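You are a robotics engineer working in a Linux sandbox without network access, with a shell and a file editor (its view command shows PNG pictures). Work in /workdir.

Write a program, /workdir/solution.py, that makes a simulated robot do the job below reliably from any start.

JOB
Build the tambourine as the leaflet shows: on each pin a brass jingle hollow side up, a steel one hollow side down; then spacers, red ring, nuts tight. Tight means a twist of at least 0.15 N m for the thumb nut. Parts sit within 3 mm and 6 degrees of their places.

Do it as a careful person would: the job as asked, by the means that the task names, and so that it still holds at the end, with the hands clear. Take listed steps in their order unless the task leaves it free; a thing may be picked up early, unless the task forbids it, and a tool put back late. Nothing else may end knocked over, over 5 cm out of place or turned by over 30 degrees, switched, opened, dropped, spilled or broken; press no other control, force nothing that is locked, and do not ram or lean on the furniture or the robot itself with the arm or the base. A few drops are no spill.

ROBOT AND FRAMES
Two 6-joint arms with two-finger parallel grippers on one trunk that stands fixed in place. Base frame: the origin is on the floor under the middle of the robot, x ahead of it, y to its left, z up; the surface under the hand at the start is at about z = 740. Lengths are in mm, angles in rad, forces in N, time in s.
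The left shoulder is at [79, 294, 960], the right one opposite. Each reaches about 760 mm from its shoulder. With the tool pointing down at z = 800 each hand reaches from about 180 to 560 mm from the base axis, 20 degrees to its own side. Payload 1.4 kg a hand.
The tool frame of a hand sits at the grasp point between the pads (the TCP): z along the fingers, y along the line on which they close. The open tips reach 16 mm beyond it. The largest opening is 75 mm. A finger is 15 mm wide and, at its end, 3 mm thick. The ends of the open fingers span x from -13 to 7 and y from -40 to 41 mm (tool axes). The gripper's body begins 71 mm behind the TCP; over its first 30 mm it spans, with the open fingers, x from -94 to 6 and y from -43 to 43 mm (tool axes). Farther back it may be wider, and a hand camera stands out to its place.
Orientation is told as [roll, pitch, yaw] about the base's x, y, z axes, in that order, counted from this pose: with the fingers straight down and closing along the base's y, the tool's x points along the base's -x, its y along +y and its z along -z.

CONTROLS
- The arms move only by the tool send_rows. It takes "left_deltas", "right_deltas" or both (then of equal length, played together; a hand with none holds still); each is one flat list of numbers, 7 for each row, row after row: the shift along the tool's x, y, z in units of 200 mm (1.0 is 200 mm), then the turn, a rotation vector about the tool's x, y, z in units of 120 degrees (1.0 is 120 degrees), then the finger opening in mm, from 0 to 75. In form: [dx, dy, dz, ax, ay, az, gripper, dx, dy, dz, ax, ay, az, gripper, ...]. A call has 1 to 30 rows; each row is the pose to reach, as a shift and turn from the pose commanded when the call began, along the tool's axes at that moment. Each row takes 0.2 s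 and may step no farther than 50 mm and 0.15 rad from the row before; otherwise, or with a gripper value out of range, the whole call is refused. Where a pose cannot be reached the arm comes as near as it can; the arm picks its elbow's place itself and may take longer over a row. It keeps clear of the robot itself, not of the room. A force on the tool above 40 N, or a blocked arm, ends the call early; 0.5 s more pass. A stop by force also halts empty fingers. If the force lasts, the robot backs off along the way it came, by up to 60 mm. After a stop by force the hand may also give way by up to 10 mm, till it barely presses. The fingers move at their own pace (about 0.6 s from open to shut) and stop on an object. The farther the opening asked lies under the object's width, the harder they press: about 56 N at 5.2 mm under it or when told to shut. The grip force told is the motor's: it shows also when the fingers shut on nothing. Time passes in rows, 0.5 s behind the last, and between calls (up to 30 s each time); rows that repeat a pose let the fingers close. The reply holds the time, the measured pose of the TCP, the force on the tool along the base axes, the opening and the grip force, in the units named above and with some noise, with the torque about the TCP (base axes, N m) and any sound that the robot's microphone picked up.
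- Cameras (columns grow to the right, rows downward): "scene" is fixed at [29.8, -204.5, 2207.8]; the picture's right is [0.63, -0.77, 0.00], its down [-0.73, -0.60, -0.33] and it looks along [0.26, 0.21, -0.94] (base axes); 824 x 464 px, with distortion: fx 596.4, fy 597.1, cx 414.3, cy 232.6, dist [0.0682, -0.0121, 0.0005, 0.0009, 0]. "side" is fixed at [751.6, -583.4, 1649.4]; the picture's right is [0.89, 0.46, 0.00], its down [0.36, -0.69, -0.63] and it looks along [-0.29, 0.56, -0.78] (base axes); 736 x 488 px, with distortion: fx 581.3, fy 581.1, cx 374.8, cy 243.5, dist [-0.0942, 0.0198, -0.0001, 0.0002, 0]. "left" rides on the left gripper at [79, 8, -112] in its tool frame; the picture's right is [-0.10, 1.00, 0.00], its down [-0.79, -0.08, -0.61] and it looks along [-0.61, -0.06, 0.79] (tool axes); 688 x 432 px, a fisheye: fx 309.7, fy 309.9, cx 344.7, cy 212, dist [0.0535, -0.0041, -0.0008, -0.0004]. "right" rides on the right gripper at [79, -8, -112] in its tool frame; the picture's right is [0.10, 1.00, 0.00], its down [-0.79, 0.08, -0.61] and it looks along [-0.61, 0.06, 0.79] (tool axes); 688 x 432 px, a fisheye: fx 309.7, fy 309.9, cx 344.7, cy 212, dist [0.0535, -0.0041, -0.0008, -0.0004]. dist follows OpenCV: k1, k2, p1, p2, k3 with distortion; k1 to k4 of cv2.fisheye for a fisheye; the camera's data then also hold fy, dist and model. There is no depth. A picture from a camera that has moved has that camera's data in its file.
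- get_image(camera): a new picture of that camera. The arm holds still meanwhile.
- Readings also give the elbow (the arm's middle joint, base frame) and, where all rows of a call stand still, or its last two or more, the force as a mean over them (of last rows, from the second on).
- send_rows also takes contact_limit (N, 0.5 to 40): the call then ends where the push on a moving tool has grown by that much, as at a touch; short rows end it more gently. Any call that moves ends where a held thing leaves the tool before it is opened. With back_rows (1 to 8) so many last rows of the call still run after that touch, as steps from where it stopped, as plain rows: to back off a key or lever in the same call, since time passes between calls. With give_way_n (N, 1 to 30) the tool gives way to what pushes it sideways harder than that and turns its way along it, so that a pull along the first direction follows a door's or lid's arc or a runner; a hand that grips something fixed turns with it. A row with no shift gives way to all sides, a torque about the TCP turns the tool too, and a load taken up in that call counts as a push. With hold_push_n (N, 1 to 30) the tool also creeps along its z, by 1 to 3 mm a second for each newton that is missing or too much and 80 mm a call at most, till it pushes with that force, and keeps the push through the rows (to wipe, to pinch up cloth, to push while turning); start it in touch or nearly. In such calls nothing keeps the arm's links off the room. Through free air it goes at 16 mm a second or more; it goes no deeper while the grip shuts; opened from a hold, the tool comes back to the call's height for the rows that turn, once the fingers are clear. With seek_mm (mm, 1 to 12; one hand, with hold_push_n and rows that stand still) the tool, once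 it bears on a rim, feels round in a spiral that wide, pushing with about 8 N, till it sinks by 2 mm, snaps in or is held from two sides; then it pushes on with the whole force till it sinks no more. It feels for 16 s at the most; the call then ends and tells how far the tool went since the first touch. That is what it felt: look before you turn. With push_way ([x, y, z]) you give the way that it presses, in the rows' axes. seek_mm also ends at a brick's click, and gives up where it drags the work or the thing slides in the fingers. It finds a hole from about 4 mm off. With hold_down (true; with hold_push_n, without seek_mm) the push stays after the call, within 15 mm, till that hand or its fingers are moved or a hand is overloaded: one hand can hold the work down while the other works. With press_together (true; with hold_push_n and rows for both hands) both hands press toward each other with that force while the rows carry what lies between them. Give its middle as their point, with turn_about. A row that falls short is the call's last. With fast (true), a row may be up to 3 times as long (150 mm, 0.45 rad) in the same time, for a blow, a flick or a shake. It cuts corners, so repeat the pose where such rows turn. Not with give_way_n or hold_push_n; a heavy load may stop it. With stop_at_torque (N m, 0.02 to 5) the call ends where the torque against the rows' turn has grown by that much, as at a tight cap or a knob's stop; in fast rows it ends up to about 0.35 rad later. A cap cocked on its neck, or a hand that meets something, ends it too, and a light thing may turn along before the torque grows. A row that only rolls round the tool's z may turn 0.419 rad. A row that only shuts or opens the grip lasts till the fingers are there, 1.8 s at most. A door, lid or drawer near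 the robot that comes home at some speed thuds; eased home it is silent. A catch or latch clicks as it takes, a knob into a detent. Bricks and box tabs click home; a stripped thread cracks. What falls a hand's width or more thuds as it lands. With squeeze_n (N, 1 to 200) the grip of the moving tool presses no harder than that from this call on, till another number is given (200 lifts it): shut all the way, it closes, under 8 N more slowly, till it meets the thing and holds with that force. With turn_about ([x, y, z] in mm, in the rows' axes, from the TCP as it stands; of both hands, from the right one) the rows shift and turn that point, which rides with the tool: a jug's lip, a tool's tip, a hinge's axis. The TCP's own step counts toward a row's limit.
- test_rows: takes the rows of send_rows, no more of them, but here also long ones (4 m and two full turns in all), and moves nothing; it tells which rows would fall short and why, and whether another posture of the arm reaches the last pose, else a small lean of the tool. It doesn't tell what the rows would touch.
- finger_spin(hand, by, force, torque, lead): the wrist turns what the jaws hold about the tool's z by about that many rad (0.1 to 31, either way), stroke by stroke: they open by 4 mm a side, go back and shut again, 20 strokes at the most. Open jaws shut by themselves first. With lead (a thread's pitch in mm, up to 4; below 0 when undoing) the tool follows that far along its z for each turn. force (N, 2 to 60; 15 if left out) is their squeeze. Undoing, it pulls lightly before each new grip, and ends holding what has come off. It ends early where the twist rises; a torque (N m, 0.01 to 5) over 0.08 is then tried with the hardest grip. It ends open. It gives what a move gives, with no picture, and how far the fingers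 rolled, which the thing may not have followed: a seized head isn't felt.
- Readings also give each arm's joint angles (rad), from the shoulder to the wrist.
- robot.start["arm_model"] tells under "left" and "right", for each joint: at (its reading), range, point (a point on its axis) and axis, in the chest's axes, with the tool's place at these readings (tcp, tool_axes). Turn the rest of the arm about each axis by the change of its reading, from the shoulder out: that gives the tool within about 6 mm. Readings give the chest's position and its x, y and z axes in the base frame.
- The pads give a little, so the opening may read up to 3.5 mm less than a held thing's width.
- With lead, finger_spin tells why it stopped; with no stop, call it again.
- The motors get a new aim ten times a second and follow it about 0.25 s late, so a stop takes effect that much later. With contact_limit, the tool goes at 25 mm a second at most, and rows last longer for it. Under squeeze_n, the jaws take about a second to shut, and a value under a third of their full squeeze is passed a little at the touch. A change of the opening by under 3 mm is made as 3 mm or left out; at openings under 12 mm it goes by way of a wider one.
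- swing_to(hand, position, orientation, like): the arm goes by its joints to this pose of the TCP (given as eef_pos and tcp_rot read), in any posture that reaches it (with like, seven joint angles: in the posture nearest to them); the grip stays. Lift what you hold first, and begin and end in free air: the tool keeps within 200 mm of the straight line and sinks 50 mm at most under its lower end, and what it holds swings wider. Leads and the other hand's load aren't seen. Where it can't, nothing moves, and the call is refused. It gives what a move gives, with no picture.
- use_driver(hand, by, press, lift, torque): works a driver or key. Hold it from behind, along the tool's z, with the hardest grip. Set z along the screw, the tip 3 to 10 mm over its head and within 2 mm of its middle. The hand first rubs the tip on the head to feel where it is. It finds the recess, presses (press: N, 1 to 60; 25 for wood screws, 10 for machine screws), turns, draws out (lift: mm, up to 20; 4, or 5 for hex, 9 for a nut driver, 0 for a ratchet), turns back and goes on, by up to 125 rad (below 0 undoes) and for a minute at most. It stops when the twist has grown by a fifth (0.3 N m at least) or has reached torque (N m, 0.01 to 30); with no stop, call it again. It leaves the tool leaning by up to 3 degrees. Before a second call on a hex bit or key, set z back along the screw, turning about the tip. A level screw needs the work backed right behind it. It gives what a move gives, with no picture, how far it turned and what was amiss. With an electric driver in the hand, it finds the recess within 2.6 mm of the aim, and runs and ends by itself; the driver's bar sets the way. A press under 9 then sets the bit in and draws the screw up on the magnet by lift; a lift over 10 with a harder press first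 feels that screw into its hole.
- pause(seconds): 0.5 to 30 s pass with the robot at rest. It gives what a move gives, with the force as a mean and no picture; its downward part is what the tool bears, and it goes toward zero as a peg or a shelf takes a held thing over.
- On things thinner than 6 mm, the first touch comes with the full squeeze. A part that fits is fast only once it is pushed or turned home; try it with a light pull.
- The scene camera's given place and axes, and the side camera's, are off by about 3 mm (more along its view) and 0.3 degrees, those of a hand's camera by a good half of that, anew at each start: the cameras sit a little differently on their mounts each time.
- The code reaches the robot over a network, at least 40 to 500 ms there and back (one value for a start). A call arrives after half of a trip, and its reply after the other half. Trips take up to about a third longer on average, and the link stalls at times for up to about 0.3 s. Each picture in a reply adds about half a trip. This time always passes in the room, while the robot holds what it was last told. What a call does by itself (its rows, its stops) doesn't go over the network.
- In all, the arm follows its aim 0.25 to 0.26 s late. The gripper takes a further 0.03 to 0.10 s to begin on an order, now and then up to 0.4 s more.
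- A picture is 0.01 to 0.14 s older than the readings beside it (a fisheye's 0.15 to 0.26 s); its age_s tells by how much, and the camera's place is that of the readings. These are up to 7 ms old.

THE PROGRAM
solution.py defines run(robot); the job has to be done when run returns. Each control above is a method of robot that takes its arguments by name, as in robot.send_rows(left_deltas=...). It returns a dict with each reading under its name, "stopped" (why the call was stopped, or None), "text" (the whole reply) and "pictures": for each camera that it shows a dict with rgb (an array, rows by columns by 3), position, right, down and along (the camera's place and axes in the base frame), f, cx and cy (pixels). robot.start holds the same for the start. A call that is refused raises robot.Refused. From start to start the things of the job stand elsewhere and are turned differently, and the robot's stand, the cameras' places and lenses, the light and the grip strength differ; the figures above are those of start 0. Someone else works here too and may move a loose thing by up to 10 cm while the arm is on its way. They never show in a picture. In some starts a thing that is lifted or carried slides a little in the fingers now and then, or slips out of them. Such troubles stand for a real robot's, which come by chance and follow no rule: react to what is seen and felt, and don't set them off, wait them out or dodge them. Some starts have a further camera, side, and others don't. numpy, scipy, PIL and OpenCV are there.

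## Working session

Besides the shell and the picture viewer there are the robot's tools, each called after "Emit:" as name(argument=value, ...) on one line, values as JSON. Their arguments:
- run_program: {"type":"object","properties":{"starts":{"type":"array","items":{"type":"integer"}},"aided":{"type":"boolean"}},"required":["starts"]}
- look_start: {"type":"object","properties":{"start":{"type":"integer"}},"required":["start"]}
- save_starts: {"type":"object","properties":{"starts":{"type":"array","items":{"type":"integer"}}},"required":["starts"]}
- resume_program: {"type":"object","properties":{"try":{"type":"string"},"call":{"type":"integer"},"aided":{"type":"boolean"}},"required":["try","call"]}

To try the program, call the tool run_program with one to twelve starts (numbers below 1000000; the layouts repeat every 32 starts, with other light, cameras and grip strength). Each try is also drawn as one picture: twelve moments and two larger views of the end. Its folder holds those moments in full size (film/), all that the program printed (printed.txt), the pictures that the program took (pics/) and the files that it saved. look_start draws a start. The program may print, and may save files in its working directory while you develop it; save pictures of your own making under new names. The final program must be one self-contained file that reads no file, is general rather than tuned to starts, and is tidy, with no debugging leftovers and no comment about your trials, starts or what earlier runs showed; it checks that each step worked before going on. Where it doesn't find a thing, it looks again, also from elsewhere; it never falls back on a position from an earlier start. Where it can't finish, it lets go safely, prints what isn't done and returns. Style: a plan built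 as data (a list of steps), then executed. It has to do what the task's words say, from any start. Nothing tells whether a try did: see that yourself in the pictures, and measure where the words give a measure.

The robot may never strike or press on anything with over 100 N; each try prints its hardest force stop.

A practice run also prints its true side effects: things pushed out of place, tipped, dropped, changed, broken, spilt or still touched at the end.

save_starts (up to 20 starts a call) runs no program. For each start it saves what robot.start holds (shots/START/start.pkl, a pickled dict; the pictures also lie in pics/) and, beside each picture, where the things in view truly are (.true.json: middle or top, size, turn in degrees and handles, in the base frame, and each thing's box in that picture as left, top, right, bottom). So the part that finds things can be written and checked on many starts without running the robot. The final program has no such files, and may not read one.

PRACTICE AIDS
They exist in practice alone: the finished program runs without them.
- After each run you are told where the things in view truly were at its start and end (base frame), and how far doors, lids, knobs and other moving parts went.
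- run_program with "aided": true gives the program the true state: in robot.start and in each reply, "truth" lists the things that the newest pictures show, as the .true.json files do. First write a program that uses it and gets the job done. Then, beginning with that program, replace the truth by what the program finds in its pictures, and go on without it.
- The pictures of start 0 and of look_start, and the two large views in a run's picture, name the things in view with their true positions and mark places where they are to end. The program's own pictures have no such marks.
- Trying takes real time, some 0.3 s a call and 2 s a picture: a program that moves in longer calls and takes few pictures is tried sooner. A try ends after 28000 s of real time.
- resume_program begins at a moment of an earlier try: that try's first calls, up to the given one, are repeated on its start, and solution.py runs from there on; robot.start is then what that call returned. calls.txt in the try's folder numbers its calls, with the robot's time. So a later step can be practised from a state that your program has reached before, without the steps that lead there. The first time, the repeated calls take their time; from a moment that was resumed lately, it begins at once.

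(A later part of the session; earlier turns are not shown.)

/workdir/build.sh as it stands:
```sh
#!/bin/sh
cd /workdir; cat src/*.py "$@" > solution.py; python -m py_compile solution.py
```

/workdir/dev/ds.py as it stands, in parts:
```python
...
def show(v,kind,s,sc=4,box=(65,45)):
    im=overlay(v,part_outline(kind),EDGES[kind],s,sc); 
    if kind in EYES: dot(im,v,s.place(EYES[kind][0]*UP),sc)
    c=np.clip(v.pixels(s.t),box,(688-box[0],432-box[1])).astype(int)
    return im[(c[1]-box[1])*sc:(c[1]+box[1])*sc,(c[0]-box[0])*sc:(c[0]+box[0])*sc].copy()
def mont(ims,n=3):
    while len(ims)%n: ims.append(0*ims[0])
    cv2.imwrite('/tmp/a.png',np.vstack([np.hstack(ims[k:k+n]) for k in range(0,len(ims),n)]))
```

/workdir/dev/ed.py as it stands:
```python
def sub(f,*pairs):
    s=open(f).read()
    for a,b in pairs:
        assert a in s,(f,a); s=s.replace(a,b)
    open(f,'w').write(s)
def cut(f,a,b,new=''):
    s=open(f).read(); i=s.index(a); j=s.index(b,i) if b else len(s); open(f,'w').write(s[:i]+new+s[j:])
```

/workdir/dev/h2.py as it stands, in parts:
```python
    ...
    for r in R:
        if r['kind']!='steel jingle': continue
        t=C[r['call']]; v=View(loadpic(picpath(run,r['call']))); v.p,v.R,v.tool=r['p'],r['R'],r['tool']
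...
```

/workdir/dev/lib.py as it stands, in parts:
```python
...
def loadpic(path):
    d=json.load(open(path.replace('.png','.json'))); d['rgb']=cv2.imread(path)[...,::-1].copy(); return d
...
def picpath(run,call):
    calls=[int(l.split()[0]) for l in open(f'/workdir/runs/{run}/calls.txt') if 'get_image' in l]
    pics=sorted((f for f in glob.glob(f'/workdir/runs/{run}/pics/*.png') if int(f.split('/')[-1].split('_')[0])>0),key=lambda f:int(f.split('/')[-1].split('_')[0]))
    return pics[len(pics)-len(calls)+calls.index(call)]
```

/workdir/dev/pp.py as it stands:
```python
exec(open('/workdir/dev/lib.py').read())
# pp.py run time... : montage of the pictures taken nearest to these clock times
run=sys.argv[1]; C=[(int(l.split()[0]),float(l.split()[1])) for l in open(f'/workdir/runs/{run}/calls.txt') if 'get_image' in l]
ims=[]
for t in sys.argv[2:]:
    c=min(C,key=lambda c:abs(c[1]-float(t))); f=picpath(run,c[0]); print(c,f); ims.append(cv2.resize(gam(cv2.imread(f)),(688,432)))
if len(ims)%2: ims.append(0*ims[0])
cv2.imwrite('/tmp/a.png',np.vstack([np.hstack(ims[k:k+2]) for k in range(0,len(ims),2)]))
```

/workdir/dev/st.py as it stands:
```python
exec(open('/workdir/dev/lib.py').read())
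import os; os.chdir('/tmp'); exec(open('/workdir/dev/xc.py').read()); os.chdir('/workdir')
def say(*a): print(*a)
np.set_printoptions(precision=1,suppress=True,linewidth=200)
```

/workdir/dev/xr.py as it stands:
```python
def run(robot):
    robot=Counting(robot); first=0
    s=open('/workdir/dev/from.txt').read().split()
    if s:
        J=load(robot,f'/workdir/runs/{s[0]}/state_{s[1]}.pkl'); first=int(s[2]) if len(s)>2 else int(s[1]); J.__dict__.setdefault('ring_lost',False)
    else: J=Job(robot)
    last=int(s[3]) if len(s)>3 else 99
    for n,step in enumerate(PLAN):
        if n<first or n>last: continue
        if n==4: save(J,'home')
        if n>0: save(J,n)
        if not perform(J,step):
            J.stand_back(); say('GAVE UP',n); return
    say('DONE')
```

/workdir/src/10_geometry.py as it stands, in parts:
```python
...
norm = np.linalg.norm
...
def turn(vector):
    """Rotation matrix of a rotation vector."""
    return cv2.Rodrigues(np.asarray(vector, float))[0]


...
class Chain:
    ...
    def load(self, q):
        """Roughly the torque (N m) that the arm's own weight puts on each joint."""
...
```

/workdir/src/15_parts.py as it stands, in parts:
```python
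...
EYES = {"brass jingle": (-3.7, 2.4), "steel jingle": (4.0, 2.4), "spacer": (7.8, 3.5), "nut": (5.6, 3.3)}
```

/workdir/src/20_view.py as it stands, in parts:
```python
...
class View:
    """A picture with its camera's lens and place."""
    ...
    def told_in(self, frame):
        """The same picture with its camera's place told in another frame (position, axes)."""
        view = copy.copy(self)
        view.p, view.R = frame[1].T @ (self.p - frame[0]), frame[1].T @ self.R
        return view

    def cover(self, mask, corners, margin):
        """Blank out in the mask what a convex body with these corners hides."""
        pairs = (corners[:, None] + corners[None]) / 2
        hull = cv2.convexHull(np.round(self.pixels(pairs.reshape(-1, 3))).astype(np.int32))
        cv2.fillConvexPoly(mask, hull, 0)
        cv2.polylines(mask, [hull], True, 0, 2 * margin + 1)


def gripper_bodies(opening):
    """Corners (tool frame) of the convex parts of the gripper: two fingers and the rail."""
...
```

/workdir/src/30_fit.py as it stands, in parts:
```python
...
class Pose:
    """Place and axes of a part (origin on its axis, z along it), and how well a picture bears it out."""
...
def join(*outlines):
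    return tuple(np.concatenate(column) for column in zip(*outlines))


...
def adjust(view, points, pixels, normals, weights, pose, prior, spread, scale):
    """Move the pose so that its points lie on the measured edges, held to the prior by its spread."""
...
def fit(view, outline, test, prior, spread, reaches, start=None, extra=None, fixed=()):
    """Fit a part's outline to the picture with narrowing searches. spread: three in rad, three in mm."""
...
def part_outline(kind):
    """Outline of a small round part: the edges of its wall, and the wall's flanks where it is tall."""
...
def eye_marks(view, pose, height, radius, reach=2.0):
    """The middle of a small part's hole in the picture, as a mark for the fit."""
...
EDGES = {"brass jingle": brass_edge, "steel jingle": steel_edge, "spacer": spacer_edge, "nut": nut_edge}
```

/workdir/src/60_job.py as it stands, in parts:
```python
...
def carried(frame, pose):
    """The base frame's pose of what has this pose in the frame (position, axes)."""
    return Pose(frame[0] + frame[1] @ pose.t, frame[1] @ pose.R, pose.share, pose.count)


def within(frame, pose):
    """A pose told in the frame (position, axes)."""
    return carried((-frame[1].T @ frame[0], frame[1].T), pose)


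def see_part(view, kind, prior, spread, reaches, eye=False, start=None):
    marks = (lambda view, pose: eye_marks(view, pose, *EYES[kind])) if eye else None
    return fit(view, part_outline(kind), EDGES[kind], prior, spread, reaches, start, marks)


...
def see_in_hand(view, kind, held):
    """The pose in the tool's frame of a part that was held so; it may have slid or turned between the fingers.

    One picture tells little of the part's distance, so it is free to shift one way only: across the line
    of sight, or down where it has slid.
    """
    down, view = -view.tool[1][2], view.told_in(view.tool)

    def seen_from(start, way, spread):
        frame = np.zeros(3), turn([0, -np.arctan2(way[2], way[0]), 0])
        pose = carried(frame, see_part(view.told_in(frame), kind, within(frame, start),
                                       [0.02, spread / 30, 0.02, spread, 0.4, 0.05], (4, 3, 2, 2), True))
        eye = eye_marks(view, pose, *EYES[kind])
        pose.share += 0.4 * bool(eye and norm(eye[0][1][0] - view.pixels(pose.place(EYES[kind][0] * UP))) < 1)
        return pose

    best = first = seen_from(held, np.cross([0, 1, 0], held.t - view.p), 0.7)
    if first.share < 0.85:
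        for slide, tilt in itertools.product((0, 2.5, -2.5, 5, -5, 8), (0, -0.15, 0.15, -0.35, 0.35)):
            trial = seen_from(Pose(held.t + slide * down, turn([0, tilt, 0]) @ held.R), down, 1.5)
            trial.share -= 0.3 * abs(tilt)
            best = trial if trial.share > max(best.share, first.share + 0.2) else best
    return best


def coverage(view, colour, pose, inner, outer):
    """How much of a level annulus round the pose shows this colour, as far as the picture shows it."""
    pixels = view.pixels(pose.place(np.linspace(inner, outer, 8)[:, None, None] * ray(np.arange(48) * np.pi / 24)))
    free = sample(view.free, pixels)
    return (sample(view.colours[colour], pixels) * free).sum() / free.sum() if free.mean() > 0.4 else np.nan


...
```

```bash
cd /workdir; cat > dev/h3.py <<'E'
exec(open('/workdir/dev/ds.py').read())
ims=[]
for run,ts,h0 in (('030_start101',(516,529),[-2.9,0,9.5]),('030_start102',(496,520),[-1.2,0,10.3]),('030_start102',(628,),[1.1,0,12.4]),('030_start101',(430,),[.1,0,11])):
    R=pickle.load(open(f'runs/{run}/records.pkl','rb')); C={int(l.split()[0]):float(l.split()[1]) for l in open(f'runs/{run}/calls.txt')}
    for t in ts:
        r=min(R,key=lambda r:abs(C[r['call']]-t)); v=View(loadpic(picpath(run,r['call']))); v.p,v.R,v.tool=r['p'],r['R'],r['tool']
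        for b in gripper_bodies(r['opening']): v.cover(v.free,b@v.tool[1].T+v.tool[0],5)
        h=see_in_hand(v,r['kind'],Pose(h0,v.tool[1].T)); print(h.share,h.count,h.t); ims.append(show(v,r['kind'],carried(v.tool,h),4,(62,50)))
mont(ims)
E
python dev/h3.py
```

```text
0.8027777777777778 29 [-2.9  0.4  9.5]
0.7857142857142858 27 [-2.9  0.7  9. ]
1.1971014492753622 55 [-1.7 -0.2 10. ]
0.6956521739130435 48 [-1.3 -0.4 10.2]
1.1058823529411765 48 [-0.2 -0.1 11.6]
0.7 49 [ 0.1 -0.1 11. ]
```

View /tmp/a.png

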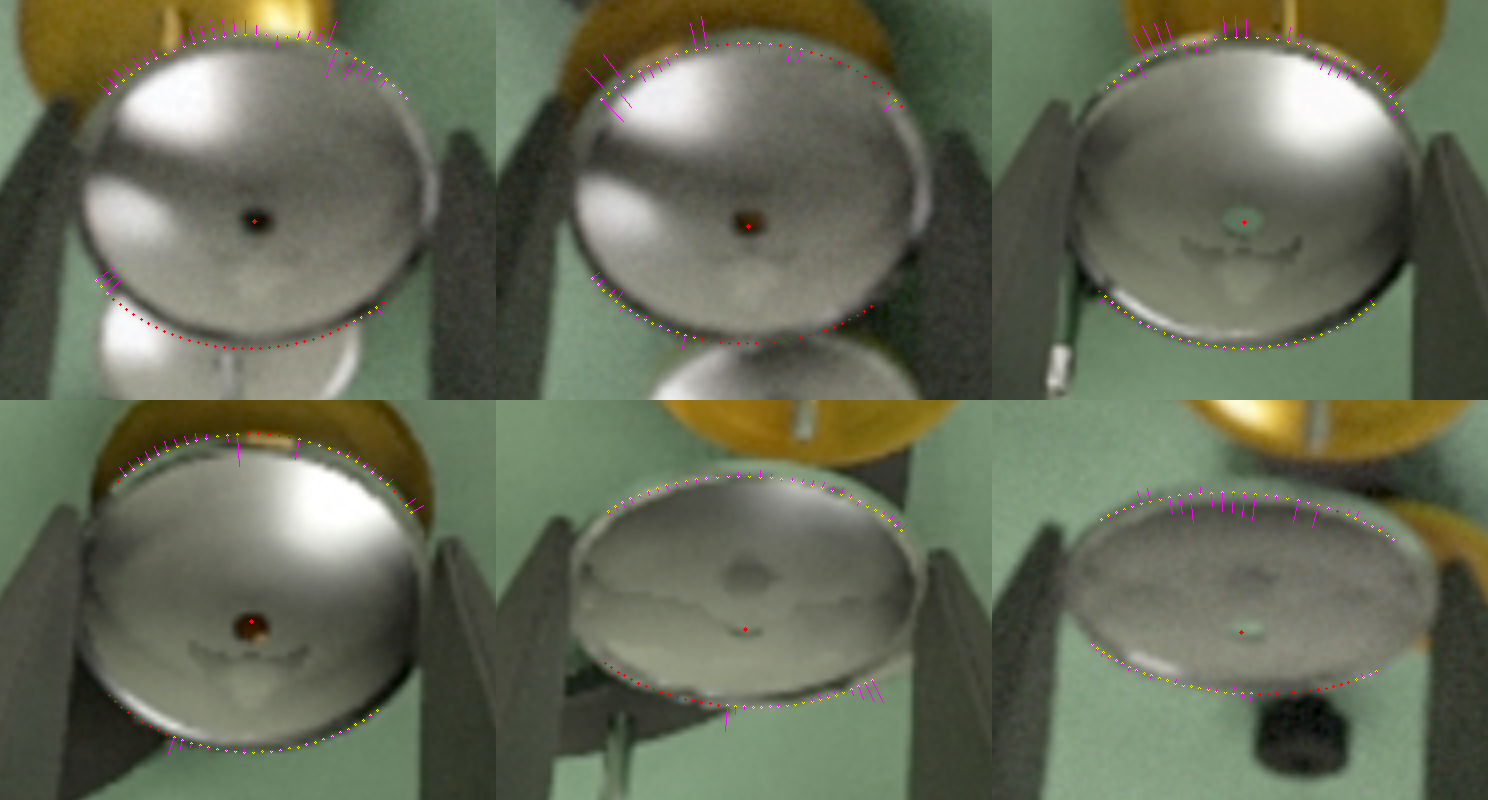

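```bash
cd /workdir; cat > /tmp/e.py <<'E'
exec(open('/workdir/dev/ed.py').read())
f='src/60_job.py'
cut(f,'    def seen_from(start, way, spread):','def coverage','''    def seen_from(start, way, spread, tilting):
        frame = np.zeros(3), turn([0, -np.arctan2(way[2], way[0]), 0])
        seen, start = view.told_in(frame), within(frame, start)
        pose = see_part(seen, kind, start, [tilting, tilting, 0.02, spread, 0.4, 0.05], (4, 3, 2, 2))
        eye = eye_marks(seen, pose, *EYES[kind])
        if eye:
            spread = np.array([1e-4, 1e-4, 1e-4, 3, 3, 0.01])
            centred = adjust(seen, *join(*eye), pose, pose, spread, 3.0)[0]
            if norm(centred.t - pose.t) < (1.8 if kind == "steel jingle" else 0.8):
                pose.t, pose.share = pose.t + EYE_TRUST[kind] * (centred.t - pose.t), pose.share + 0.4
        return carried(frame, pose)

    across = np.cross([0, 1, 0], held.t - view.p)
    best = first = seen_from(held, across, 0.7, 0.002 if kind == "steel jingle" else 0.02)
    if first.share < 0.7:
        for slide, tilt in itertools.product((0, 2.5, -2.5, 5, -5, 8), (0, -0.15, 0.15, -0.35, 0.35)):
            trial = seen_from(Pose(held.t + slide * down, turn([0, tilt, 0]) @ held.R), down, 1.5, 0.04)
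            trial.share -= 0.3 * abs(tilt)
            best = trial if trial.share > max(best.share, first.share + 0.25) else best
    return best


''')
sub(f,('EYE_TRUST[kind] * (centred.t - pose.t)','trust * (centred.t - pose.t)'),
('''            if norm(centred.t - pose.t) < (1.8 if kind == "steel jingle" else 0.8):''','''            if norm(centred.t - pose.t) < 2 * trust:'''),
('''    down, view = -view.tool[1][2], view.told_in(view.tool)
''','''    down, view = -view.tool[1][2], view.told_in(view.tool)
    trust = 0.9 if kind == "steel jingle" else 0.4  # in the hole rather than the outline: steel mirrors what is near
'''),
('''def see_part(view, kind, prior, spread, reaches, eye=False, start=None):
    marks = (lambda view, pose: eye_marks(view, pose, *EYES[kind])) if eye else None
    return fit(view, part_outline(kind), EDGES[kind], prior, spread, reaches, start, marks)''',
'''def see_part(view, kind, prior, spread, reaches):
    return fit(view, part_outline(kind), EDGES[kind], prior, spread, reaches)'''))
E
python /tmp/e.py; ./build.sh dev/xc.py dev/xr.py; python dev/h2.py | grep -v cover; sed -i "s/r\['kind'\]!='steel jingle'/r['kind']!=sys.argv[1]/" dev/h2.py; python dev/h2.py "brass jingle" | grep -v cover | head -30
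```

```text
-- [ 0.1 -0.  11. ]
430 0.59 42 [-0.   0.1 10.9] [-0.4 -0.2] 0.38
440 1.13 51 [ 0.2  0.6 11.1] [-0.3  0.6] 0.01
451 1.01 44 [ 0.2  0.7 11.1] [-0.8 -0.8] 0.01
457 0.97 41 [ 0.1  0.7 11. ] [-1.2 -1.1] 0.02
467 1.01 43 [ 0.1  0.7 11. ] [-1.9 -1. ] 0.01
-- [-2.9  0.   9.5]
516 0.82 30 [-2.8  0.5  9.6] [-0.2 -0.2] 0.01
523 0.96 40 [-3.   0.6  9.5] [2.2 0.7] 0.01
529 0.91 36 [-2.9  0.6  9.5] [2.2 1.3] 0.01
535 0.93 37 [-2.9  0.6  9.5] [2.2 1.2] 0.01
541 0.87 34 [-2.9  0.5  9.5] [2.4 1. ] 0.02
-- [-0.5 -0.  12.1]
409 1.36 65 [-1.  -0.1 11.8] [ 0.2 -0.4] 0.02
415 1.37 66 [-0.9 -0.1 11.9] [ 1.7 -0.8] 0.02
420 1.31 62 [-0.9 -0.  11.8] [ 1.7 -0. ] 0.02
424 1.33 64 [-0.9 -0.  11.9] [1.7 0.2] 0.01
-- [-2.  -0.  11.4]
461 1.28 60 [-2.4 -0.2 11.1] [-1.7 -0.2] 0.01
-- [-1.2  0.  10.3]
496 1.12 49 [-1.3 -0.2 10.2] [-0.3 -0.1] 0.01
503 0.72 22 [-1.5 -0.3 10.1] [0.3 1.5] 0.01
509 1.2 55 [-1.5 -0.5  9.8] [ 0.3 -3.4] 0.36
513 1.17 53 [-1.5 -0.4  9.8] [ 0.4 -3.1] 0.01
520 1.1 48 [-1.5 -0.4  9.8] [ 1.  -2.7] 0.02
-- [ 1.1  0.  12.4]
628 1.12 49 [-0.4  0.  11.4] [-1.1 -0. ] 0.01
-- [-0.8 -0.  11.6]
665 0.94 64 [-1.  -0.1 11.5] [-2.1 -0.5] 0.01
669 0.99 67 [-0.9 -0.  11.5] [-3.4 -0.6] 0.01
678 1.34 63 [-1.4  0.2 11.2] [-2.4  0.2] 0.02
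737 1.31 61 [-0.8 -0.3 11.6] [-3.  -5.9] 0.01
741 1.31 62 [-0.8 -0.2 11.6] [-3.9 -6.2] 0.02
-- [ 0.5 -0.  10.7]
210 1.39 71 [ 0.6  0.6 10.8] [-0.9 -0.7] 0.01
-- [-2.1 -0.  11.2]
240 1.21 56 [-1.9  0.6 11.3] [-1.4 -0.8] 0.02
-- [-2.7 -0.  10.7]
274 1.4 70 [-2.4  0.4 10.9] [-0.4 -3.2] 0.01
-- [-0.2  0.   9.4]
313 0.67 47 [-0.4  0.5  9.2] [-1.1 -1. ] 0.34
-- [-1.8 -0.  11.2]
349 1.39 68 [-1.6  0.3 11.3] [-2.1  0.1] 0.01
-- [-2.6 -0.  11.8]
388 1.14 50 [-3.4  0.7 11.2] [-1.3 -2.7] 0.01
-- [-1.4  0.   9.3]
192 0.89 62 [-1.3  0.2  9.3] [-1.4  1.7] 0.02
-- [-1.1 -0.  10.7]
237 1.27 63 [-0.4 -0.4 11.1] [-2.9 -0.4] 0.02
-- [-1.6  0.   9.6]
273 1.22 54 [-2.1  0.1  9.3] [-2.1 -2.2] 0.02
-- [-1.7 -0.  10.9]
303 0.76 55 [-1.5  0.2 11.1] [-1.2 -3. ] 0.01
-- [-1.4 -0.  11.2]
337 1.24 58 [-1.4 -0.  11.2] [-0.5 -2.2] 0.01
-- [-2.   0.   9.9]
372 1.26 57 [-3.  -0.2  9.2] [-1.5 -1.1] 0.02
```

Emit:
run_program(starts=[4,8,101,102,103,104], aided=true)

```text
start 4: the program ran to its end; ended at 1419 s after 711 calls; force stops 0; side effects: tb nut1 is still touched; picture: runs/031_start4/film.png
truly, at the start (base frame, mm): pin ring middle [522.0, 24.0, 763.0], turned -92.0 degrees; top ring middle [572.0, 277.0, 745.0], turned -81.0 degrees; brass jingle middle [342.0, -173.0, 761.0], turned -92.0 degrees; steel jingle middle [498.0, -178.0, 761.0], turned -92.0 degrees; brass jingle middle [340.0, -251.0, 761.0], turned -92.0 degrees; steel jingle middle [496.0, -256.0, 761.0], turned -92.0 degrees; brass jingle middle [337.0, -329.0, 761.0], turned -92.0 degrees; steel jingle middle [493.0, -334.0, 761.0], turned -92.0 degrees; brass jingle middle [420.0, -175.0, 761.0], turned -92.0 degrees; steel jingle middle [576.0, -180.0, 761.0], turned -92.0 degrees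; brass jingle middle [418.0, -253.0, 761.0], turned -92.0 degrees; steel jingle middle [574.0, -258.0, 761.0], turned -92.0 degrees; brass jingle middle [415.0, -331.0, 761.0], turned -92.0 degrees; steel jingle middle [571.0, -336.0, 761.0], turned -92.0 degrees; spacer middle [364.0, 61.0, 748.0], turned -10.0 degrees; spacer middle [348.0, -51.0, 748.0], turned 53.0 degrees
truly, at the end (base frame, mm): pin ring middle [334.0, 36.0, 763.0], turned -77.0 degrees; top ring middle [334.0, 36.0, 773.0], turned 164.0 degrees; brass jingle middle [246.0, 46.0, 755.0], turned 37.0 degrees; steel jingle middle [246.0, 45.0, 760.0], turned 48.0 degrees; brass jingle middle [329.0, 123.0, 755.0], turned -147.0 degrees; steel jingle middle [328.0, 123.0, 760.0], turned -136.0 degrees; brass jingle middle [386.0, 106.0, 755.0], turned -143.0 degrees; steel jingle middle [386.0, 106.0, 760.0], turned -143.0 degrees; steel jingle middle [412.0, -3.0, 760.0], turned -7.0 degrees; brass jingle middle [369.0, -45.0, 755.0], turned -148.0 degrees; steel jingle middle [260.0, -13.0, 760.0], turned -95.0 degrees; brass jingle middle [260.0, -13.0, 755.0], turned 7.0 degrees; steel jingle middle [368.0, -45.0, 760.0], turned 119.0 degrees; spacer middle [273.0, 99.0, 760.0], turned -82.0 degrees; spacer middle [419.0, 57.0, 760.0], turned -68.0 degrees; spacer middle [309.0, -49.0, 760.0], turned 33.0 degrees
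screw a nut tight on stud 0: no nut shows on stud 0
screw a nut tight on stud 0: the nut does not go onto post 0
screw a nut tight on stud 0: the nut does not go onto post 0
screw a nut tight on stud 0: the nut does not go onto post 0
screw a nut tight on stud 0: the nut does not go onto post 0

start 8: the program ran to its end; ended at 1188 s after 638 calls; force stops 0; side effects: tb steel6 is still touched; picture: runs/031_start8/film.png
truly, at the start (base frame, mm): pin ring middle [431.0, 73.0, 763.0], turned 94.0 degrees; top ring middle [616.0, 331.0, 745.0], turned -174.0 degrees; brass jingle middle [425.0, -223.0, 761.0], turned -75.0 degrees; steel jingle middle [575.0, -182.0, 761.0], turned -75.0 degrees; brass jingle middle [445.0, -298.0, 761.0], turned -75.0 degrees; steel jingle middle [596.0, -257.0, 761.0], turned -75.0 degrees; brass jingle middle [466.0, -373.0, 761.0], turned -75.0 degrees; steel jingle middle [616.0, -332.0, 761.0], turned -75.0 degrees; brass jingle middle [500.0, -202.0, 761.0], turned -75.0 degrees; steel jingle middle [651.0, -161.0, 761.0], turned -75.0 degrees; brass jingle middle [521.0, -277.0, 761.0], turned -75.0 degrees; steel jingle middle [671.0, -236.0, 761.0], turned -75.0 degrees; brass jingle middle [541.0, -353.0, 761.0], turned -75.0 degrees; steel jingle middle [692.0, -312.0, 761.0], turned -75.0 degrees; spacer middle [476.0, 409.0, 748.0], turned 72.0 degrees; spacer middle [394.0, 515.0, 748.0], turned -122.0 degrees
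truly, at the end (base frame, mm): pin ring middle [354.0, 23.0, 763.0], turned 43.0 degrees; top ring middle [616.0, 331.0, 745.0], turned -174.0 degrees; steel jingle middle [406.0, 93.0, 760.0], turned 13.0 degrees; steel jingle middle [348.0, 110.0, 760.0], turned -108.0 degrees; brass jingle middle [266.0, 32.0, 755.0], turned 20.0 degrees; steel jingle middle [266.0, 32.0, 760.0], turned 20.0 degrees; brass jingle middle [280.0, -26.0, 755.0], turned -137.0 degrees; steel jingle middle [279.0, -26.0, 760.0], turned 32.0 degrees; brass jingle middle [388.0, -58.0, 755.0], turned -135.0 degrees; steel jingle middle [388.0, -59.0, 760.0], turned 49.0 degrees; brass jingle middle [432.0, -17.0, 755.0], turned 5.0 degrees; steel jingle middle [435.0, -8.0, 810.0], turned 38.0 degrees; spacer middle [476.0, 409.0, 748.0], turned 72.0 degrees; spacer middle [394.0, 515.0, 748.0], turned -122.0 degrees; spacer middle [628.0, 40.0, 748.0], turned 16.0 degrees; thumb nut middle [394.0, 259.0, 748.0], turned 111.0 degrees
put a steel jingle on pin 8: the steel jingle does not go onto post 8
put a steel jingle on pin 8: the steel jingle does not go onto post 8
put a steel jingle on pin 8: the steel jingle does not go onto post 8
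put a steel jingle on pin 8: the steel jingle does not go onto post 8
put a steel jingle on pin 8: the steel jingle does not go onto post 8

start 101: the program ran to its end; ended at 955 s after 456 calls; force stops 0; side effects: none; picture: runs/031_start101/film.png
truly, at the start (base frame, mm): pin ring middle [586.0, -29.0, 763.0], turned -89.0 degrees; top ring middle [578.0, 245.0, 745.0], turned -95.0 degrees; brass jingle middle [386.0, -254.0, 761.0], turned -76.0 degrees; steel jingle middle [537.0, -215.0, 761.0], turned -76.0 degrees; brass jingle middle [406.0, -329.0, 761.0], turned -76.0 degrees; steel jingle middle [557.0, -290.0, 761.0], turned -76.0 degrees; brass jingle middle [425.0, -405.0, 761.0], turned -76.0 degrees; steel jingle middle [576.0, -366.0, 761.0], turned -76.0 degrees; brass jingle middle [462.0, -234.0, 761.0], turned -76.0 degrees; steel jingle middle [613.0, -195.0, 761.0], turned -76.0 degrees; brass jingle middle [481.0, -310.0, 761.0], turned -76.0 degrees; steel jingle middle [632.0, -271.0, 761.0], turned -76.0 degrees; brass jingle middle [501.0, -385.0, 761.0], turned -76.0 degrees; steel jingle middle [652.0, -346.0, 761.0], turned -76.0 degrees; spacer middle [431.0, 304.0, 748.0], turned -47.0 degrees; spacer middle [270.0, 252.0, 748.0], turned 117.0 degrees
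truly, at the end (base frame, mm): pin ring middle [332.0, 36.0, 763.0], turned -98.0 degrees; top ring middle [332.0, 36.0, 773.0], turned 142.0 degrees; steel jingle middle [254.0, 76.0, 760.0], turned -56.0 degrees; brass jingle middle [359.0, 119.0, 755.0], turned -123.0 degrees; steel jingle middle [358.0, 119.0, 760.0], turned -40.0 degrees; brass jingle middle [406.0, 82.0, 755.0], turned 53.0 degrees; steel jingle middle [246.0, 17.0, 760.0], turned 16.0 degrees; brass jingle middle [246.0, 17.0, 755.0], turned 9.0 degrees; steel jingle middle [406.0, 82.0, 760.0], turned 40.0 degrees; brass jingle middle [335.0, -53.0, 755.0], turned 63.0 degrees; steel jingle middle [335.0, -53.0, 760.0], turned 62.0 degrees; brass jingle middle [391.0, -29.0, 755.0], turned 19.0 degrees; steel jingle middle [391.0, -29.0, 760.0], turned 64.0 degrees; spacer middle [419.0, 24.0, 760.0], turned 41.0 degrees; spacer middle [278.0, -34.0, 760.0], turned -173.0 degrees; thumb nut middle [317.0, 189.0, 748.0], turned -164.0 degrees
screw a nut tight on stud 0: the left hand stopped: stopped in row 18 (left hand): the arm was blocked; the commanded pose is now the measured one
screw a nut tight on stud 0: the nut is not where it was seen
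screw a nut tight on stud 0: the nut is not where it was seen
screw a nut tight on stud 0: the nut is not where it was seen
screw a nut tight on stud 0: the nut is not where it was seen

start 102: the program ran to its end; ended at 457 s after 197 calls; force stops 0; side effects: none; picture: runs/031_start102/film.png
truly, at the start (base frame, mm): pin ring middle [512.0, 142.0, 763.0], turned -95.0 degrees; top ring middle [576.0, 472.0, 745.0], turned 19.0 degrees; brass jingle middle [347.0, -57.0, 761.0], turned -93.0 degrees; steel jingle middle [503.0, -66.0, 761.0], turned -93.0 degrees; brass jingle middle [343.0, -134.0, 761.0], turned -93.0 degrees; steel jingle middle [498.0, -144.0, 761.0], turned -93.0 degrees; brass jingle middle [338.0, -212.0, 761.0], turned -93.0 degrees; steel jingle middle [494.0, -222.0, 761.0], turned -93.0 degrees; brass jingle middle [425.0, -61.0, 761.0], turned -93.0 degrees; steel jingle middle [581.0, -70.0, 761.0], turned -93.0 degrees; brass jingle middle [421.0, -139.0, 761.0], turned -93.0 degrees; steel jingle middle [576.0, -148.0, 761.0], turned -93.0 degrees; brass jingle middle [416.0, -217.0, 761.0], turned -93.0 degrees; steel jingle middle [572.0, -226.0, 761.0], turned -93.0 degrees; spacer middle [728.0, 64.0, 748.0], turned -96.0 degrees; spacer middle [375.0, 238.0, 748.0], turned 31.0 degrees
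truly, at the end (base frame, mm): pin ring middle [336.0, 101.0, 763.0], turned -77.0 degrees; top ring middle [576.0, 472.0, 745.0], turned 19.0 degrees; brass jingle middle [389.0, 171.0, 755.0], turned -116.0 degrees; steel jingle middle [503.0, -66.0, 761.0], turned -93.0 degrees; brass jingle middle [249.0, 112.0, 755.0], turned -33.0 degrees; steel jingle middle [499.0, -144.0, 761.0], turned -93.0 degrees; brass jingle middle [286.0, 121.0, 743.0], turned -44.0 degrees; steel jingle middle [494.0, -222.0, 761.0], turned -93.0 degrees; brass jingle middle [332.0, 190.0, 755.0], turned 80.0 degrees; steel jingle middle [581.0, -70.0, 761.0], turned -93.0 degrees; brass jingle middle [370.0, 20.0, 755.0], turned 31.0 degrees; steel jingle middle [577.0, -148.0, 761.0], turned -93.0 degrees; brass jingle middle [262.0, 53.0, 755.0], turned -16.0 degrees; steel jingle middle [572.0, -226.0, 761.0], turned -93.0 degrees; spacer middle [728.0, 64.0, 748.0], turned -96.0 degrees; spacer middle [375.0, 238.0, 748.0], turned 31.0 degrees
put a brass jingle on pin 4: the right hand stopped: stopped in row 18 (right hand): the held thing left the tool; the commanded pose is now the measured one
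put a brass jingle on pin 8: the brass jingle is not where it was seen
put a brass jingle on pin 8: the brass jingle is not where it was seen
put a brass jingle on pin 8: the brass jingle is not where it was seen
put a brass jingle on pin 8: the brass jingle is not where it was seen
put a brass jingle on pin 8: the brass jingle is not where it was seen

start 103: the program ran to its end; ended at 2034 s after 1024 calls; force stops 0; side effects: none; picture: runs/031_start103/film.png
truly, at the start (base frame, mm): pin ring middle [514.0, 117.0, 763.0], turned 152.0 degrees; top ring middle [669.0, 435.0, 745.0], turned 101.0 degrees; brass jingle middle [400.0, -180.0, 761.0], turned -82.0 degrees; steel jingle middle [555.0, -159.0, 761.0], turned -82.0 degrees; brass jingle middle [411.0, -257.0, 761.0], turned -82.0 degrees; steel jingle middle [565.0, -236.0, 761.0], turned -82.0 degrees; brass jingle middle [421.0, -334.0, 761.0], turned -82.0 degrees; steel jingle middle [576.0, -313.0, 761.0], turned -82.0 degrees; brass jingle middle [477.0, -169.0, 761.0], turned -82.0 degrees; steel jingle middle [632.0, -148.0, 761.0], turned -82.0 degrees; brass jingle middle [488.0, -247.0, 761.0], turned -82.0 degrees; steel jingle middle [643.0, -226.0, 761.0], turned -82.0 degrees; brass jingle middle [498.0, -324.0, 761.0], turned -82.0 degrees; steel jingle middle [653.0, -303.0, 761.0], turned -82.0 degrees; spacer middle [612.0, -49.0, 748.0], turned 174.0 degrees; spacer middle [438.0, 450.0, 748.0], turned 155.0 degrees
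truly, at the end (base frame, mm): pin ring middle [314.0, -9.0, 763.0], turned 121.0 degrees; top ring middle [314.0, -9.0, 773.0], turned 1.0 degrees; brass jingle middle [369.0, 59.0, 755.0], turned 178.0 degrees; steel jingle middle [369.0, 59.0, 760.0], turned 115.0 degrees; brass jingle middle [400.0, 8.0, 755.0], turned -180.0 degrees; steel jingle middle [400.0, 8.0, 760.0], turned -33.0 degrees; brass jingle middle [256.0, 56.0, 755.0], turned -20.0 degrees; steel jingle middle [256.0, 56.0, 760.0], turned -96.0 degrees; brass jingle middle [286.0, -93.0, 755.0], turned -179.0 degrees; steel jingle middle [346.0, -91.0, 760.0], turned -41.0 degrees; brass jingle middle [227.0, 4.0, 755.0], turned -33.0 degrees; steel jingle middle [286.0, -93.0, 760.0], turned -15.0 degrees; brass jingle middle [345.0, -91.0, 755.0], turned -19.0 degrees; steel jingle middle [227.0, 3.0, 760.0], turned -21.0 degrees; spacer middle [239.0, -54.0, 760.0], turned 25.0 degrees; spacer middle [313.0, 79.0, 760.0], turned 133.0 degrees
move the pin ring within reach of both hands: the nut is not where it was seen
put a steel jingle on pin 1: the steel jingle does not go onto post 1
put a steel jingle on pin 1: the steel jingle does not go onto post 1
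screw a nut tight on stud 6: the tambourine is not where it was
screw a nut tight on stud 6: no nut shows on stud 6
screw a nut tight on stud 6: no loose nut is to be seen
screw a nut tight on stud 6: no loose nut is to be seen
screw a nut tight on stud 6: no loose nut is to be seen

start 104: the program ran to its end; ended at 550 s after 233 calls; force stops 0; side effects: none; picture: runs/031_start104/film.png
truly, at the start (base frame, mm): pin ring middle [431.0, 73.0, 763.0], turned 94.0 degrees; top ring middle [616.0, 331.0, 745.0], turned -174.0 degrees; brass jingle middle [425.0, -223.0, 761.0], turned -75.0 degrees; steel jingle middle [575.0, -182.0, 761.0], turned -75.0 degrees; brass jingle middle [445.0, -298.0, 761.0], turned -75.0 degrees; steel jingle middle [596.0, -257.0, 761.0], turned -75.0 degrees; brass jingle middle [466.0, -373.0, 761.0], turned -75.0 degrees; steel jingle middle [616.0, -332.0, 761.0], turned -75.0 degrees; brass jingle middle [500.0, -202.0, 761.0], turned -75.0 degrees; steel jingle middle [651.0, -161.0, 761.0], turned -75.0 degrees; brass jingle middle [521.0, -277.0, 761.0], turned -75.0 degrees; steel jingle middle [671.0, -236.0, 761.0], turned -75.0 degrees; brass jingle middle [541.0, -353.0, 761.0], turned -75.0 degrees; steel jingle middle [692.0, -312.0, 761.0], turned -75.0 degrees; spacer middle [476.0, 409.0, 748.0], turned 72.0 degrees; spacer middle [394.0, 515.0, 748.0], turned -122.0 degrees
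truly, at the end (base frame, mm): pin ring middle [351.0, 18.0, 763.0], turned 43.0 degrees; top ring middle [616.0, 331.0, 745.0], turned -174.0 degrees; brass jingle middle [403.0, 88.0, 755.0], turned -147.0 degrees; steel jingle middle [559.0, -136.0, 747.0], turned -73.0 degrees; brass jingle middle [345.0, 106.0, 755.0], turned -103.0 degrees; steel jingle middle [596.0, -256.0, 761.0], turned -75.0 degrees; brass jingle middle [263.0, 29.0, 755.0], turned 23.0 degrees; steel jingle middle [616.0, -331.0, 761.0], turned -75.0 degrees; brass jingle middle [277.0, -29.0, 755.0], turned -140.0 degrees; steel jingle middle [651.0, -161.0, 761.0], turned -75.0 degrees; brass jingle middle [385.0, -63.0, 755.0], turned -112.0 degrees; steel jingle middle [671.0, -236.0, 761.0], turned -75.0 degrees; brass jingle middle [429.0, -22.0, 755.0], turned -2.0 degrees; steel jingle middle [691.0, -311.0, 761.0], turned -75.0 degrees; spacer middle [476.0, 409.0, 748.0], turned 72.0 degrees; spacer middle [394.0, 515.0, 748.0], turned -122.0 degrees
put a steel jingle on pin 1: the right hand stopped: stopped in row 6 (right hand): the held thing left the tool; the commanded pose is now the measured one
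put a steel jingle on pin 1: the fingers missed the steel jingle
put a steel jingle on pin 1: the steel jingle does not show between the fingers
put a steel jingle on pin 1: the steel jingle does not show between the fingers
put a steel jingle on pin 1: the fingers missed the steel jingle
```

```bash
cd /workdir; awk 'NR%6==0' /tmp/mon.txt | head -14 | tr '\n' ';'; echo
awk '/STEP screw/{p=1} p' runs/031_start103/log.txt | grep -v "approach\|nudge\|  ring " | cut -c1-150 | head -90
```

```text
02:27:55 1264 2720 0.88 13;02:30:56 1396 2588 0.73 13;02:33:56 1353 2630 0.81 13;02:36:56 1065 2918 0.66 9;02:39:57 1086 2898 0.45 9;02:42:57 889 3094 0.24 7;02:45:57 809 3175 0.16 7;02:48:57 676 3308 0.21 6;02:51:57 646 3338 0.02 5;02:54:58 645 3339 0.02 5;02:57:58 513 3471 0.00 3;03:00:58 487 3497 0.03 3;03:03:58 480 3504 0.00 3;03:06:58 481 3503 0.00 3;
1157 STEP screw a nut tight on stud 0 0 call 592
1163   fetch left nut [249. 299.] lean 0.0 0.96 88 [-0.  -0.7 -0.4] None
1167   around 0.83 76 [0.1 0.5 0.6] [-2.  -0.4 -2.4]
1172   around 0.76 70 [ 0.1 -0.1  0.6] [-2.1  0.8 -1.1]
1174   closed 22.1 [-2.5  1.8  9.9]
1184     held 1.4 34 [-2.6  0.2  9.8] [-3.5  0.3]
1184    hover [54.3  0.9 57.6] [ 4.9 -3.8 23.2]
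1190    dip 9 [ 0.1  1.3 -3.8] [-3.2  2.5  3.2]
1190    contact [-0.1  0.3 -2.4] 0.97 33 [ 0.1  0.1 -0.3] depth 0.0
1200    stroke 29 [0. 0. 0.] [-0.3  0.2  1.6] [-5. 11.  4.]
1210    nut 0.96 88 [-0.2  0.3 53. ] [ 0.8 -2.4 14. ] [343.4  12.  738.6] yaw 9.2
1218    stroke 28 [-3.1  2.5  0. ] [-0.3 -0.3  0.2] [-25. -10.   5.]
1228    nut 1.0 92 [-0.1  0.3 52.4] [-1.2 -0.6 13.9] [345.3  13.7 738.9] yaw 8.7
1237    stroke 28 [-3.4  2.1  0. ] [-0.3  1.1  1.4] [-19.  -8.   1.]
1247    nut 0.95 87 [-0.   0.1 51.7] [ 0.3 -0.  13.3] [345.7  13.6 738.8] yaw 8.2
1256    stroke 28 [-3.3  2.2  0. ] [1.2 0.1 1.4] [-6.  5.  4.]
1266    nut 0.87 80 [ 0.1  0.1 51.1] [-0.6 -1.  14. ] [345.7  14.8 738.8] yaw 7.1
1276 ADRIFT left stopped in row 10 (left hand): the torque grew by the amount asked; the commanded pose is now the measured one ".9, -273.0, 1217.0]\n
1278    twist 0.06 47 [ 3.  -2.7  0.3]
1280    twist 0.04 51 [ 2.9 -2.2 -0.4]
1282    twist 0.04 50 [ 1.2 -1.7  0.9]
1284    twist 0.04 52 [ 1.9 -0.5  1.5]
1286    twist 0.05 50 [ 3.1 -2.   1.1]
1288    twist 0.05 48 [ 3.2 -2.9  1.3]
1290    twist 0.04 50 [ 2.5 -1.8  1.6]
1301    nut 0.96 88 [ 0.   0.1 50.4] [ 0.3 -0.8 14. ] [346.9  15.1 738.5] yaw 5.9
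1312    stroke 28 [-3.2  2.3  0. ] [-0.8  1.6 -0.7] [-7.  5.  4.]
1322    nut 0.98 90 [ 0.1  0.1 49.8] [ 0.2  0.4 13.9] [346.6  15.  738.7] yaw 5.8
1330    stroke 28 [-3.2  2.4  0. ] [-0.3 -0.2  0.5] [-17.  -7.   4.]
1340    nut 0.98 90 [ 0.1  0.1 49.3] [-0.5 -0.7 14. ] [347.3  15.3 738.5] yaw 5.6
1351    stroke 28 [-3.3  2.3  0. ] [-0.1  0.5  1.2] [-11.  -7.   7.]
1360    nut 0.95 87 [ 0.2 -0.  48.8] [ 0.1  1.3 13.6] [347.2  15.8 738.6] yaw 5.5
1371    stroke 28 [-3.3  2.3  0. ] [ 1.4 -0.2  1.3] [-13.  -6.   5.]
1380    nut 0.99 91 [ 0.1  0.1 48.1] [-0.4 -0.2 13.9] [348.4  16.2 738.4] yaw 5.1
1392    stroke 28 [-3.3  2.2  0. ] [-1.   0.3  0.4] [-7. -9.  4.]
1401    nut 0.95 87 [ 0.2  0.1 47.6] [-0.2  0.2 13.9] [348.9  17.1 738.7] yaw 4.6
1408 ADRIFT left stopped in row 19 (left hand): the torque grew by the amount asked; the commanded pose is now the measured one ".9, -273.0, 1217.0]\n
1410    twist 0.16 58 [ 0.7 -0.7 -1. ]
1412    twist 0.22 60 [ 3.6 -2.9  1.4]
1414    twist 0.31 72 [ 3.  -1.8  0.5]
1416    twist 0.30 79 [ 2.6 -1.8  0.6]
1418    twist 0.40 82 [ 1.9 -2.2  1.1]
1420    twist 0.36 77 [ 0.4 -2.2  2. ]
1424 SAVED 21 call 713
1424 STEP screw a nut tight on stud 3 0 call 713
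1432   fetch left nut [440. 376.] lean 0.0 0.99 91 [ 1.6  0.  -3. ] None
1436   around 0.97 89 [0.  0.7 0.2] [-0.5 -0.6  0.1]
1438   closed 22.1 [-1.6  0.6 11.1]
1446     held 0.94 32 [-1.6  0.1 11.2] [-3.7 -2.4]
1446    hover [ 78.4  25.1 -47.6] [  8.7 -12.   23.8]
1450    dip 9 [-0.1  1.5 -5.4] [-1.6  2.2  4.3]
1450    contact [ 0.6  0.2 -4. ] 0.97 33 [-0.   0.1  0.1] depth 0.0
1458    stroke 24 [0. 0. 0.] [-0.1  0.6  2.6] [-4.  5.  3.]
1467    nut 0.92 85 [-0.  -0.2 52.6] [ 1.1  1.9 14.7] [348.   20.1 740.3] yaw 2.6
1473    stroke 14 [-0.7 -0.4  0. ] [0.3 1.6 1.1] [-30. -19.   1.]
1481    nut 0.92 85 [ 0.  -0.1 52.6] [ 1.2  0.3 13.3] [347.9  19.6 739.8] yaw 2.8
1487    stroke 14 [-0.5 -0.   0. ] [0.3 0.2 2.2] [-8. -2. -2.]
1495    nut 0.95 87 [ 0.  -0.1 52.2] [ 0.7  0.5 14. ] [347.1  19.3 739.8] yaw 2.7
1501    stroke 14 [-0.1  0.1  0. ] [-0.3  0.4  1.4] [ -6. -10.   6.]
1509    nut 0.9 83 [-0.1 -0.1 51.8] [ 0.7  1.1 13.6] [347.5  19.3 740.1] yaw 2.7
1515    stroke 14 [-0.3  0.1  0. ] [0.7 0.1 0.7] [ 8. 26.  5.]
1523    nut 0.9 83 [ 0.  -0.1 51.7] [ 0.4  0.8 13.5] [347.5  19.8 739.8] yaw 2.7
1529    stroke 14 [-0.3 -0.2  0. ] [-1.6  1.4  0.8] [0. 3. 4.]
1537    nut 0.93 86 [-0.1 -0.2 51.1] [ 0.   0.2 12.2] [347.3  19.8 740.3] yaw 2.7
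1544    stroke 14 [-0.1 -0.1  0. ] [-0.6  0.6  1.1] [-18. -13.   5.]
1552    nut 0.88 81 [-0.  -0.1 50.9] [ 0.3 -0.1 14.1] [347.7  19.5 740. ] yaw 2.7
1559    stroke 14 [-0.4  0.   0. ] [ 0.  -1.1  1.6] [-8.  2.  4.]
1567    nut 0.85 78 [-0.  -0.1 50.7] [ 0.6  0.4 12.9] [347.1  19.6 740.1] yaw 2.7
1573    stroke 14 [ 0. -0.  0.] [-1.2  0.6  1.7] [-7. -6.  4.]
1582    nut 0.87 80 [-0.1 -0.3 50.3] [-0.1  0.2 12.6] [347.3  20.1 740.3] yaw 2.8
1588    stroke 14 [ 0.  -0.2  0. ] [-0.2  1.1  1.1] [-24.  -6.   8.]
1596    nut 0.88 81 [-0.1 -0.3 50.1] [-1.5  0.1 12.7] [347.9  20.  740.4] yaw 2.9
1602    stroke 14 [-0.3 -0.1  0. ] [-1.4 -0.3  1.3] [-18. -23.  -1.]
1611    nut 0.9 83 [-0.  -0.2 49.8] [ 0.6  0.3 13.8] [347.4  19.9 740.1] yaw 2.7
1618    stroke 14 [-0.2 -0.2  0. ] [-1.3 -0.4  1.6] [-3.  1.  4.]
1626    nut 0.87 80 [-0.  -0.2 49.5] [ 0.1 -0.1 13.7] [347.2  19.9 740.3] yaw 2.9
1633    stroke 14 [ 0.  -0.2  0. ] [-0.6  0.3  1.7] [-13.  -8.   7.]
1641    nut 0.86 79 [-0.1 -0.2 49.3] [ 0.5  0.1 13.8] [346.8  19.7 740.1] yaw 2.6
1647    stroke 14 [ 0.2 -0.1  0. ] [-0.4 -0.2  1.8] [-10.  -5.   3.]
1656    nut 0.87 80 [-0.1 -0.3 49.1] [ 0.6  0.2 12.8] [347.2  19.9 740.3] yaw 2.7
1662    stroke 13 [ 0.  -0.2  0. ] [-1.2 -0.1  2.1] [-15. -18.   3.]
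1670    nut 0.85 78 [-0.1 -0.3 48.8] [ 0.4  0.6 13.5] [347.3  20.5 740.4] yaw 2.7
1677    stroke 14 [-0.1 -0.6  0. ] [-0.9  1.8  0.3] [-10. -11.   3.]
1685    nut 0.82 75 [-0.   0.  48.9] [-0.2 -0.3 14.2] [346.8  19.6 739.8] yaw 2.6
1691    stroke 14 [ 0.1 -0.2  0. ] [-1.7  1.5  1.6] [-20. -16.   9.]
1699    nut 0.84 77 [-0.1 -0.2 48.3] [ 0.1  1.1 12.9] [347.   20.4 740.3] yaw 2.7
1706    stroke 13 [ 0.2 -0.5  0. ] [-1.4  0.   2.1] [-16.  -8.   8.]
1714    nut 0.74 68 [-0.1 -0.2 48. ] [-0.1  0.6 13.4] [347.5  20.7 740.1] yaw 2.8
1720    stroke 13 [-0.1 -0.7  0. ] [-1.5  0.3  1.5] [-21. -14.   3.]
1728    nut 0.86 79 [-0.1 -0.  47.9] [-0.2 -0.4 13.8] [347.1  20.3 739.7] yaw 2.8
```

```bash
cd /workdir; awk '$1>1728' runs/031_start103/log.txt | grep -v "nudge" | cut -c1-150 | head -60; python dev/pp.py 031_start103 1790 1830 1850 1870
```

```text
1735    stroke 14 [ 0.1 -0.6  0. ] [-1.4 -0.1  2.2] [-14. -18.   2.]
1743   approach left [ 1.7 -3.7  3.2 -2.7  3.2  2.1] [-0.1 -0.   0.4]
1743     ring 0.89 127 2 [0.3 0.8 0.3] [-0.   0.  -0.1]
1743    nut 0.78 72 [-0.1 -0.2 47.6] [ 0.1  0.8 13. ] [347.4  21.2 740.3] yaw 2.7
1749    stroke 14 [-0.1 -1.1  0. ] [-1.   0.7  1.4] [-15. -18.   3.]
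1757   approach left [ 1.1 -0.6 -0.9  1.5  3.2 -1.6] [0.2 0.2 0.3]
1757     ring 0.92 158 3 [ 0.4 -0.  -0.1] [-0.1 -0.   0.1]
1757    nut 0.86 79 [-0.1 -0.1 47.3] [-0.2 -0.2 14.1] [347.8  21.1 739.9] yaw 2.8
1762 ADRIFT left stopped in row 7 (left hand): the torque grew by the amount asked; the commanded pose is now the measured one "bow: [28.9, -274.1, 12
1764    twist 0.23 47 [ 2.3 -2.2 -0.2]
1766    twist 0.27 58 [ 2.4 -0.6 -0.6]
1768    twist 0.20 43 [ 3.  -1.8  0.2]
1770    twist 0.26 41 [ 5.  -2.9 -0.3]
1772    twist 0.23 48 [ 3.9 -2.5 -0.3]
1774    twist 0.34 51 [ 3.3 -4.  -0.3]
1776    twist 0.38 58 [ 4.8 -3.8 -1.1]
1778    twist 0.38 54 [ 3.7 -4.8 -0.2]
1781 SAVED 22 call 893
1781 STEP screw a nut tight on stud 6 0 call 893
1789   fetch left nut [460. 433.] lean 0.0 1.0 92 [ 1.3 -0.1 -2.2] None
1793   approach left [ 2.9  0.6 -2.8  2.6  1.1  4.2] [ 0.6 -1.   0.4]
1793   around 1.0 92 [-0.8  1.3  0.5] [ 1.4 -2.3 -0.1]
1798   approach left [-1.  -2.7  3.9 -2.2 -2.1 -1.8] [-0.4 -0.   0.2]
1798   around 1.0 92 [-0.1  0.2 -0.2] [-0.2 -0.2  0.4]
1800   closed 22.1 [-1.3  0.1 11.4]
1808   approach left [-0.6  1.4  0.1 -2.3  3.8  2.8] [ 1.   0.2 -0.7]
1808     held 1.4 33 [-1.4  0.2 11.3] [-2.3 -2.2]
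1808     ring 0.0 0 1 [0. 0. 0.] [0. 0. 0.]
1808 TROUBLE the tambourine is not where it was
1808 STEP screw a nut tight on stud 6 1 call 905
1813 overview {}
1823   approach right [ 5.2  2.4 -2.4 -0.4  1.1 -1.6] [-1.   1.6 -0.4]
1823   sight pin ring 0.89 249 1.6 [312.8  -9.5 740.4] [-0.1 -0.1] 51.4
1829   approach right [ 5.4 -0.1 -4.6  3.2  1.3 -1.1] [-1.1  1.8  1.1]
1829   sight pin ring 0.85 194 1.0 [311.8  -9.5 740.1] [-0.2 -0.3] 11.0
1839   approach right [ 3.1  1.2 -5.5  4.   0.9 -2.2] [-0.2  1.1  0.8]
1839   sight pin ring 0.85 223 0.9 [312.5  -9.9 739.7] [ 0. -0.] 11.3
1846   approach right [ 6.  -0.4 -6.2 10.8  3.3  1. ] [-1.3  1.   0.9]
1846   sight pin ring 0.89 285 0.8 [311.9 -11.  740.7] [-0. -0.] 51.3
1851   approach right [ 5.7 -5.5  2.1 -3.2  1.6 -3.3] [-1.   1.5  1.4]
1851   sight pin ring 0.95 267 1.1 [310.9  -9.7 740.2] [0.1 0. ] -28.5
1856   approach right [ 2.3  1.7 -3.5  2.4 -4.8 -0.1] [-1.   1.4  0.2]
1856   sight pin ring 0.85 233 0.9 [311.7 -10.  740.4] [-0.2 -0.1] 51.5
1861   approach right [ 2.  -3.5 -3.9  2.1  1.6 -3.8] [0.5 1.1 2.1]
1861   sight pin ring 0.86 199 1.5 [312.2  -9.7 739.7] [ 0.1 -0.2] 51.5
1875   approach left [-1.5 -4.1  5.4 -6.7 -1.7  0.8] [ 0.7 -0.1  0.6]
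1875     held 1.4 34 [-1.4  0.2 11.3] [-2.9 -1. ]
1875     ring 0.84 243 3 [-1.1 -3.9 -0.6] [-0.3  0.  -0.5]
1875    hover [ 53.  -24.6  44.5] [ 7.4 -2.2 23. ]
1882    dip 9 [-0.7  4.2 -9.5] [-0.3  2.5  1. ]
1882     ring 0.86 209 2 [-0.8  0.4 -0.9] [-0.3  0.1  0.1]
1882    contact [-0.5  3.4 -9.2] 1.0 34 [-0.1 -0.1  0.2] depth 0.0
1885     held 1.28 30 [-1.5  0.1 11.2] [-1.4  1. ]
1885     ring 0.84 209 2 [ 0.7 -0.5 -0.1] [-0.3 -0.1 -0. ]
1887    dip 9 [-0.6  3.9 -9.9] [-1.4  1.6  2.2]
1887     ring 0.86 209 2 [-0.7  0.4 -0.9] [-0.4  0.1  0. ]
1887    contact [-0.4  3.2 -9.2] 1.0 34 [-0.1 -0.1  0.1] depth 0.0
1889     held 1.31 31 [-1.5  0.  11.3] [-1.2  0.8]
1889     ring 0.85 211 2 [ 0.7 -0.8  0. ] [-0.3 -0.1 -0.2]
1891    dip 9 [-0.3  3.6 -9.2] [-0.7  0.3  0.1]
(897, 1789.0) /workdir/runs/031_start103/pics/957_left.png
(913, 1828.8) /workdir/runs/031_start103/pics/974_right.png
(920, 1850.8) /workdir/runs/031_start103/pics/981_right.png
(928, 1874.7) /workdir/runs/031_start103/pics/989_left.png
```

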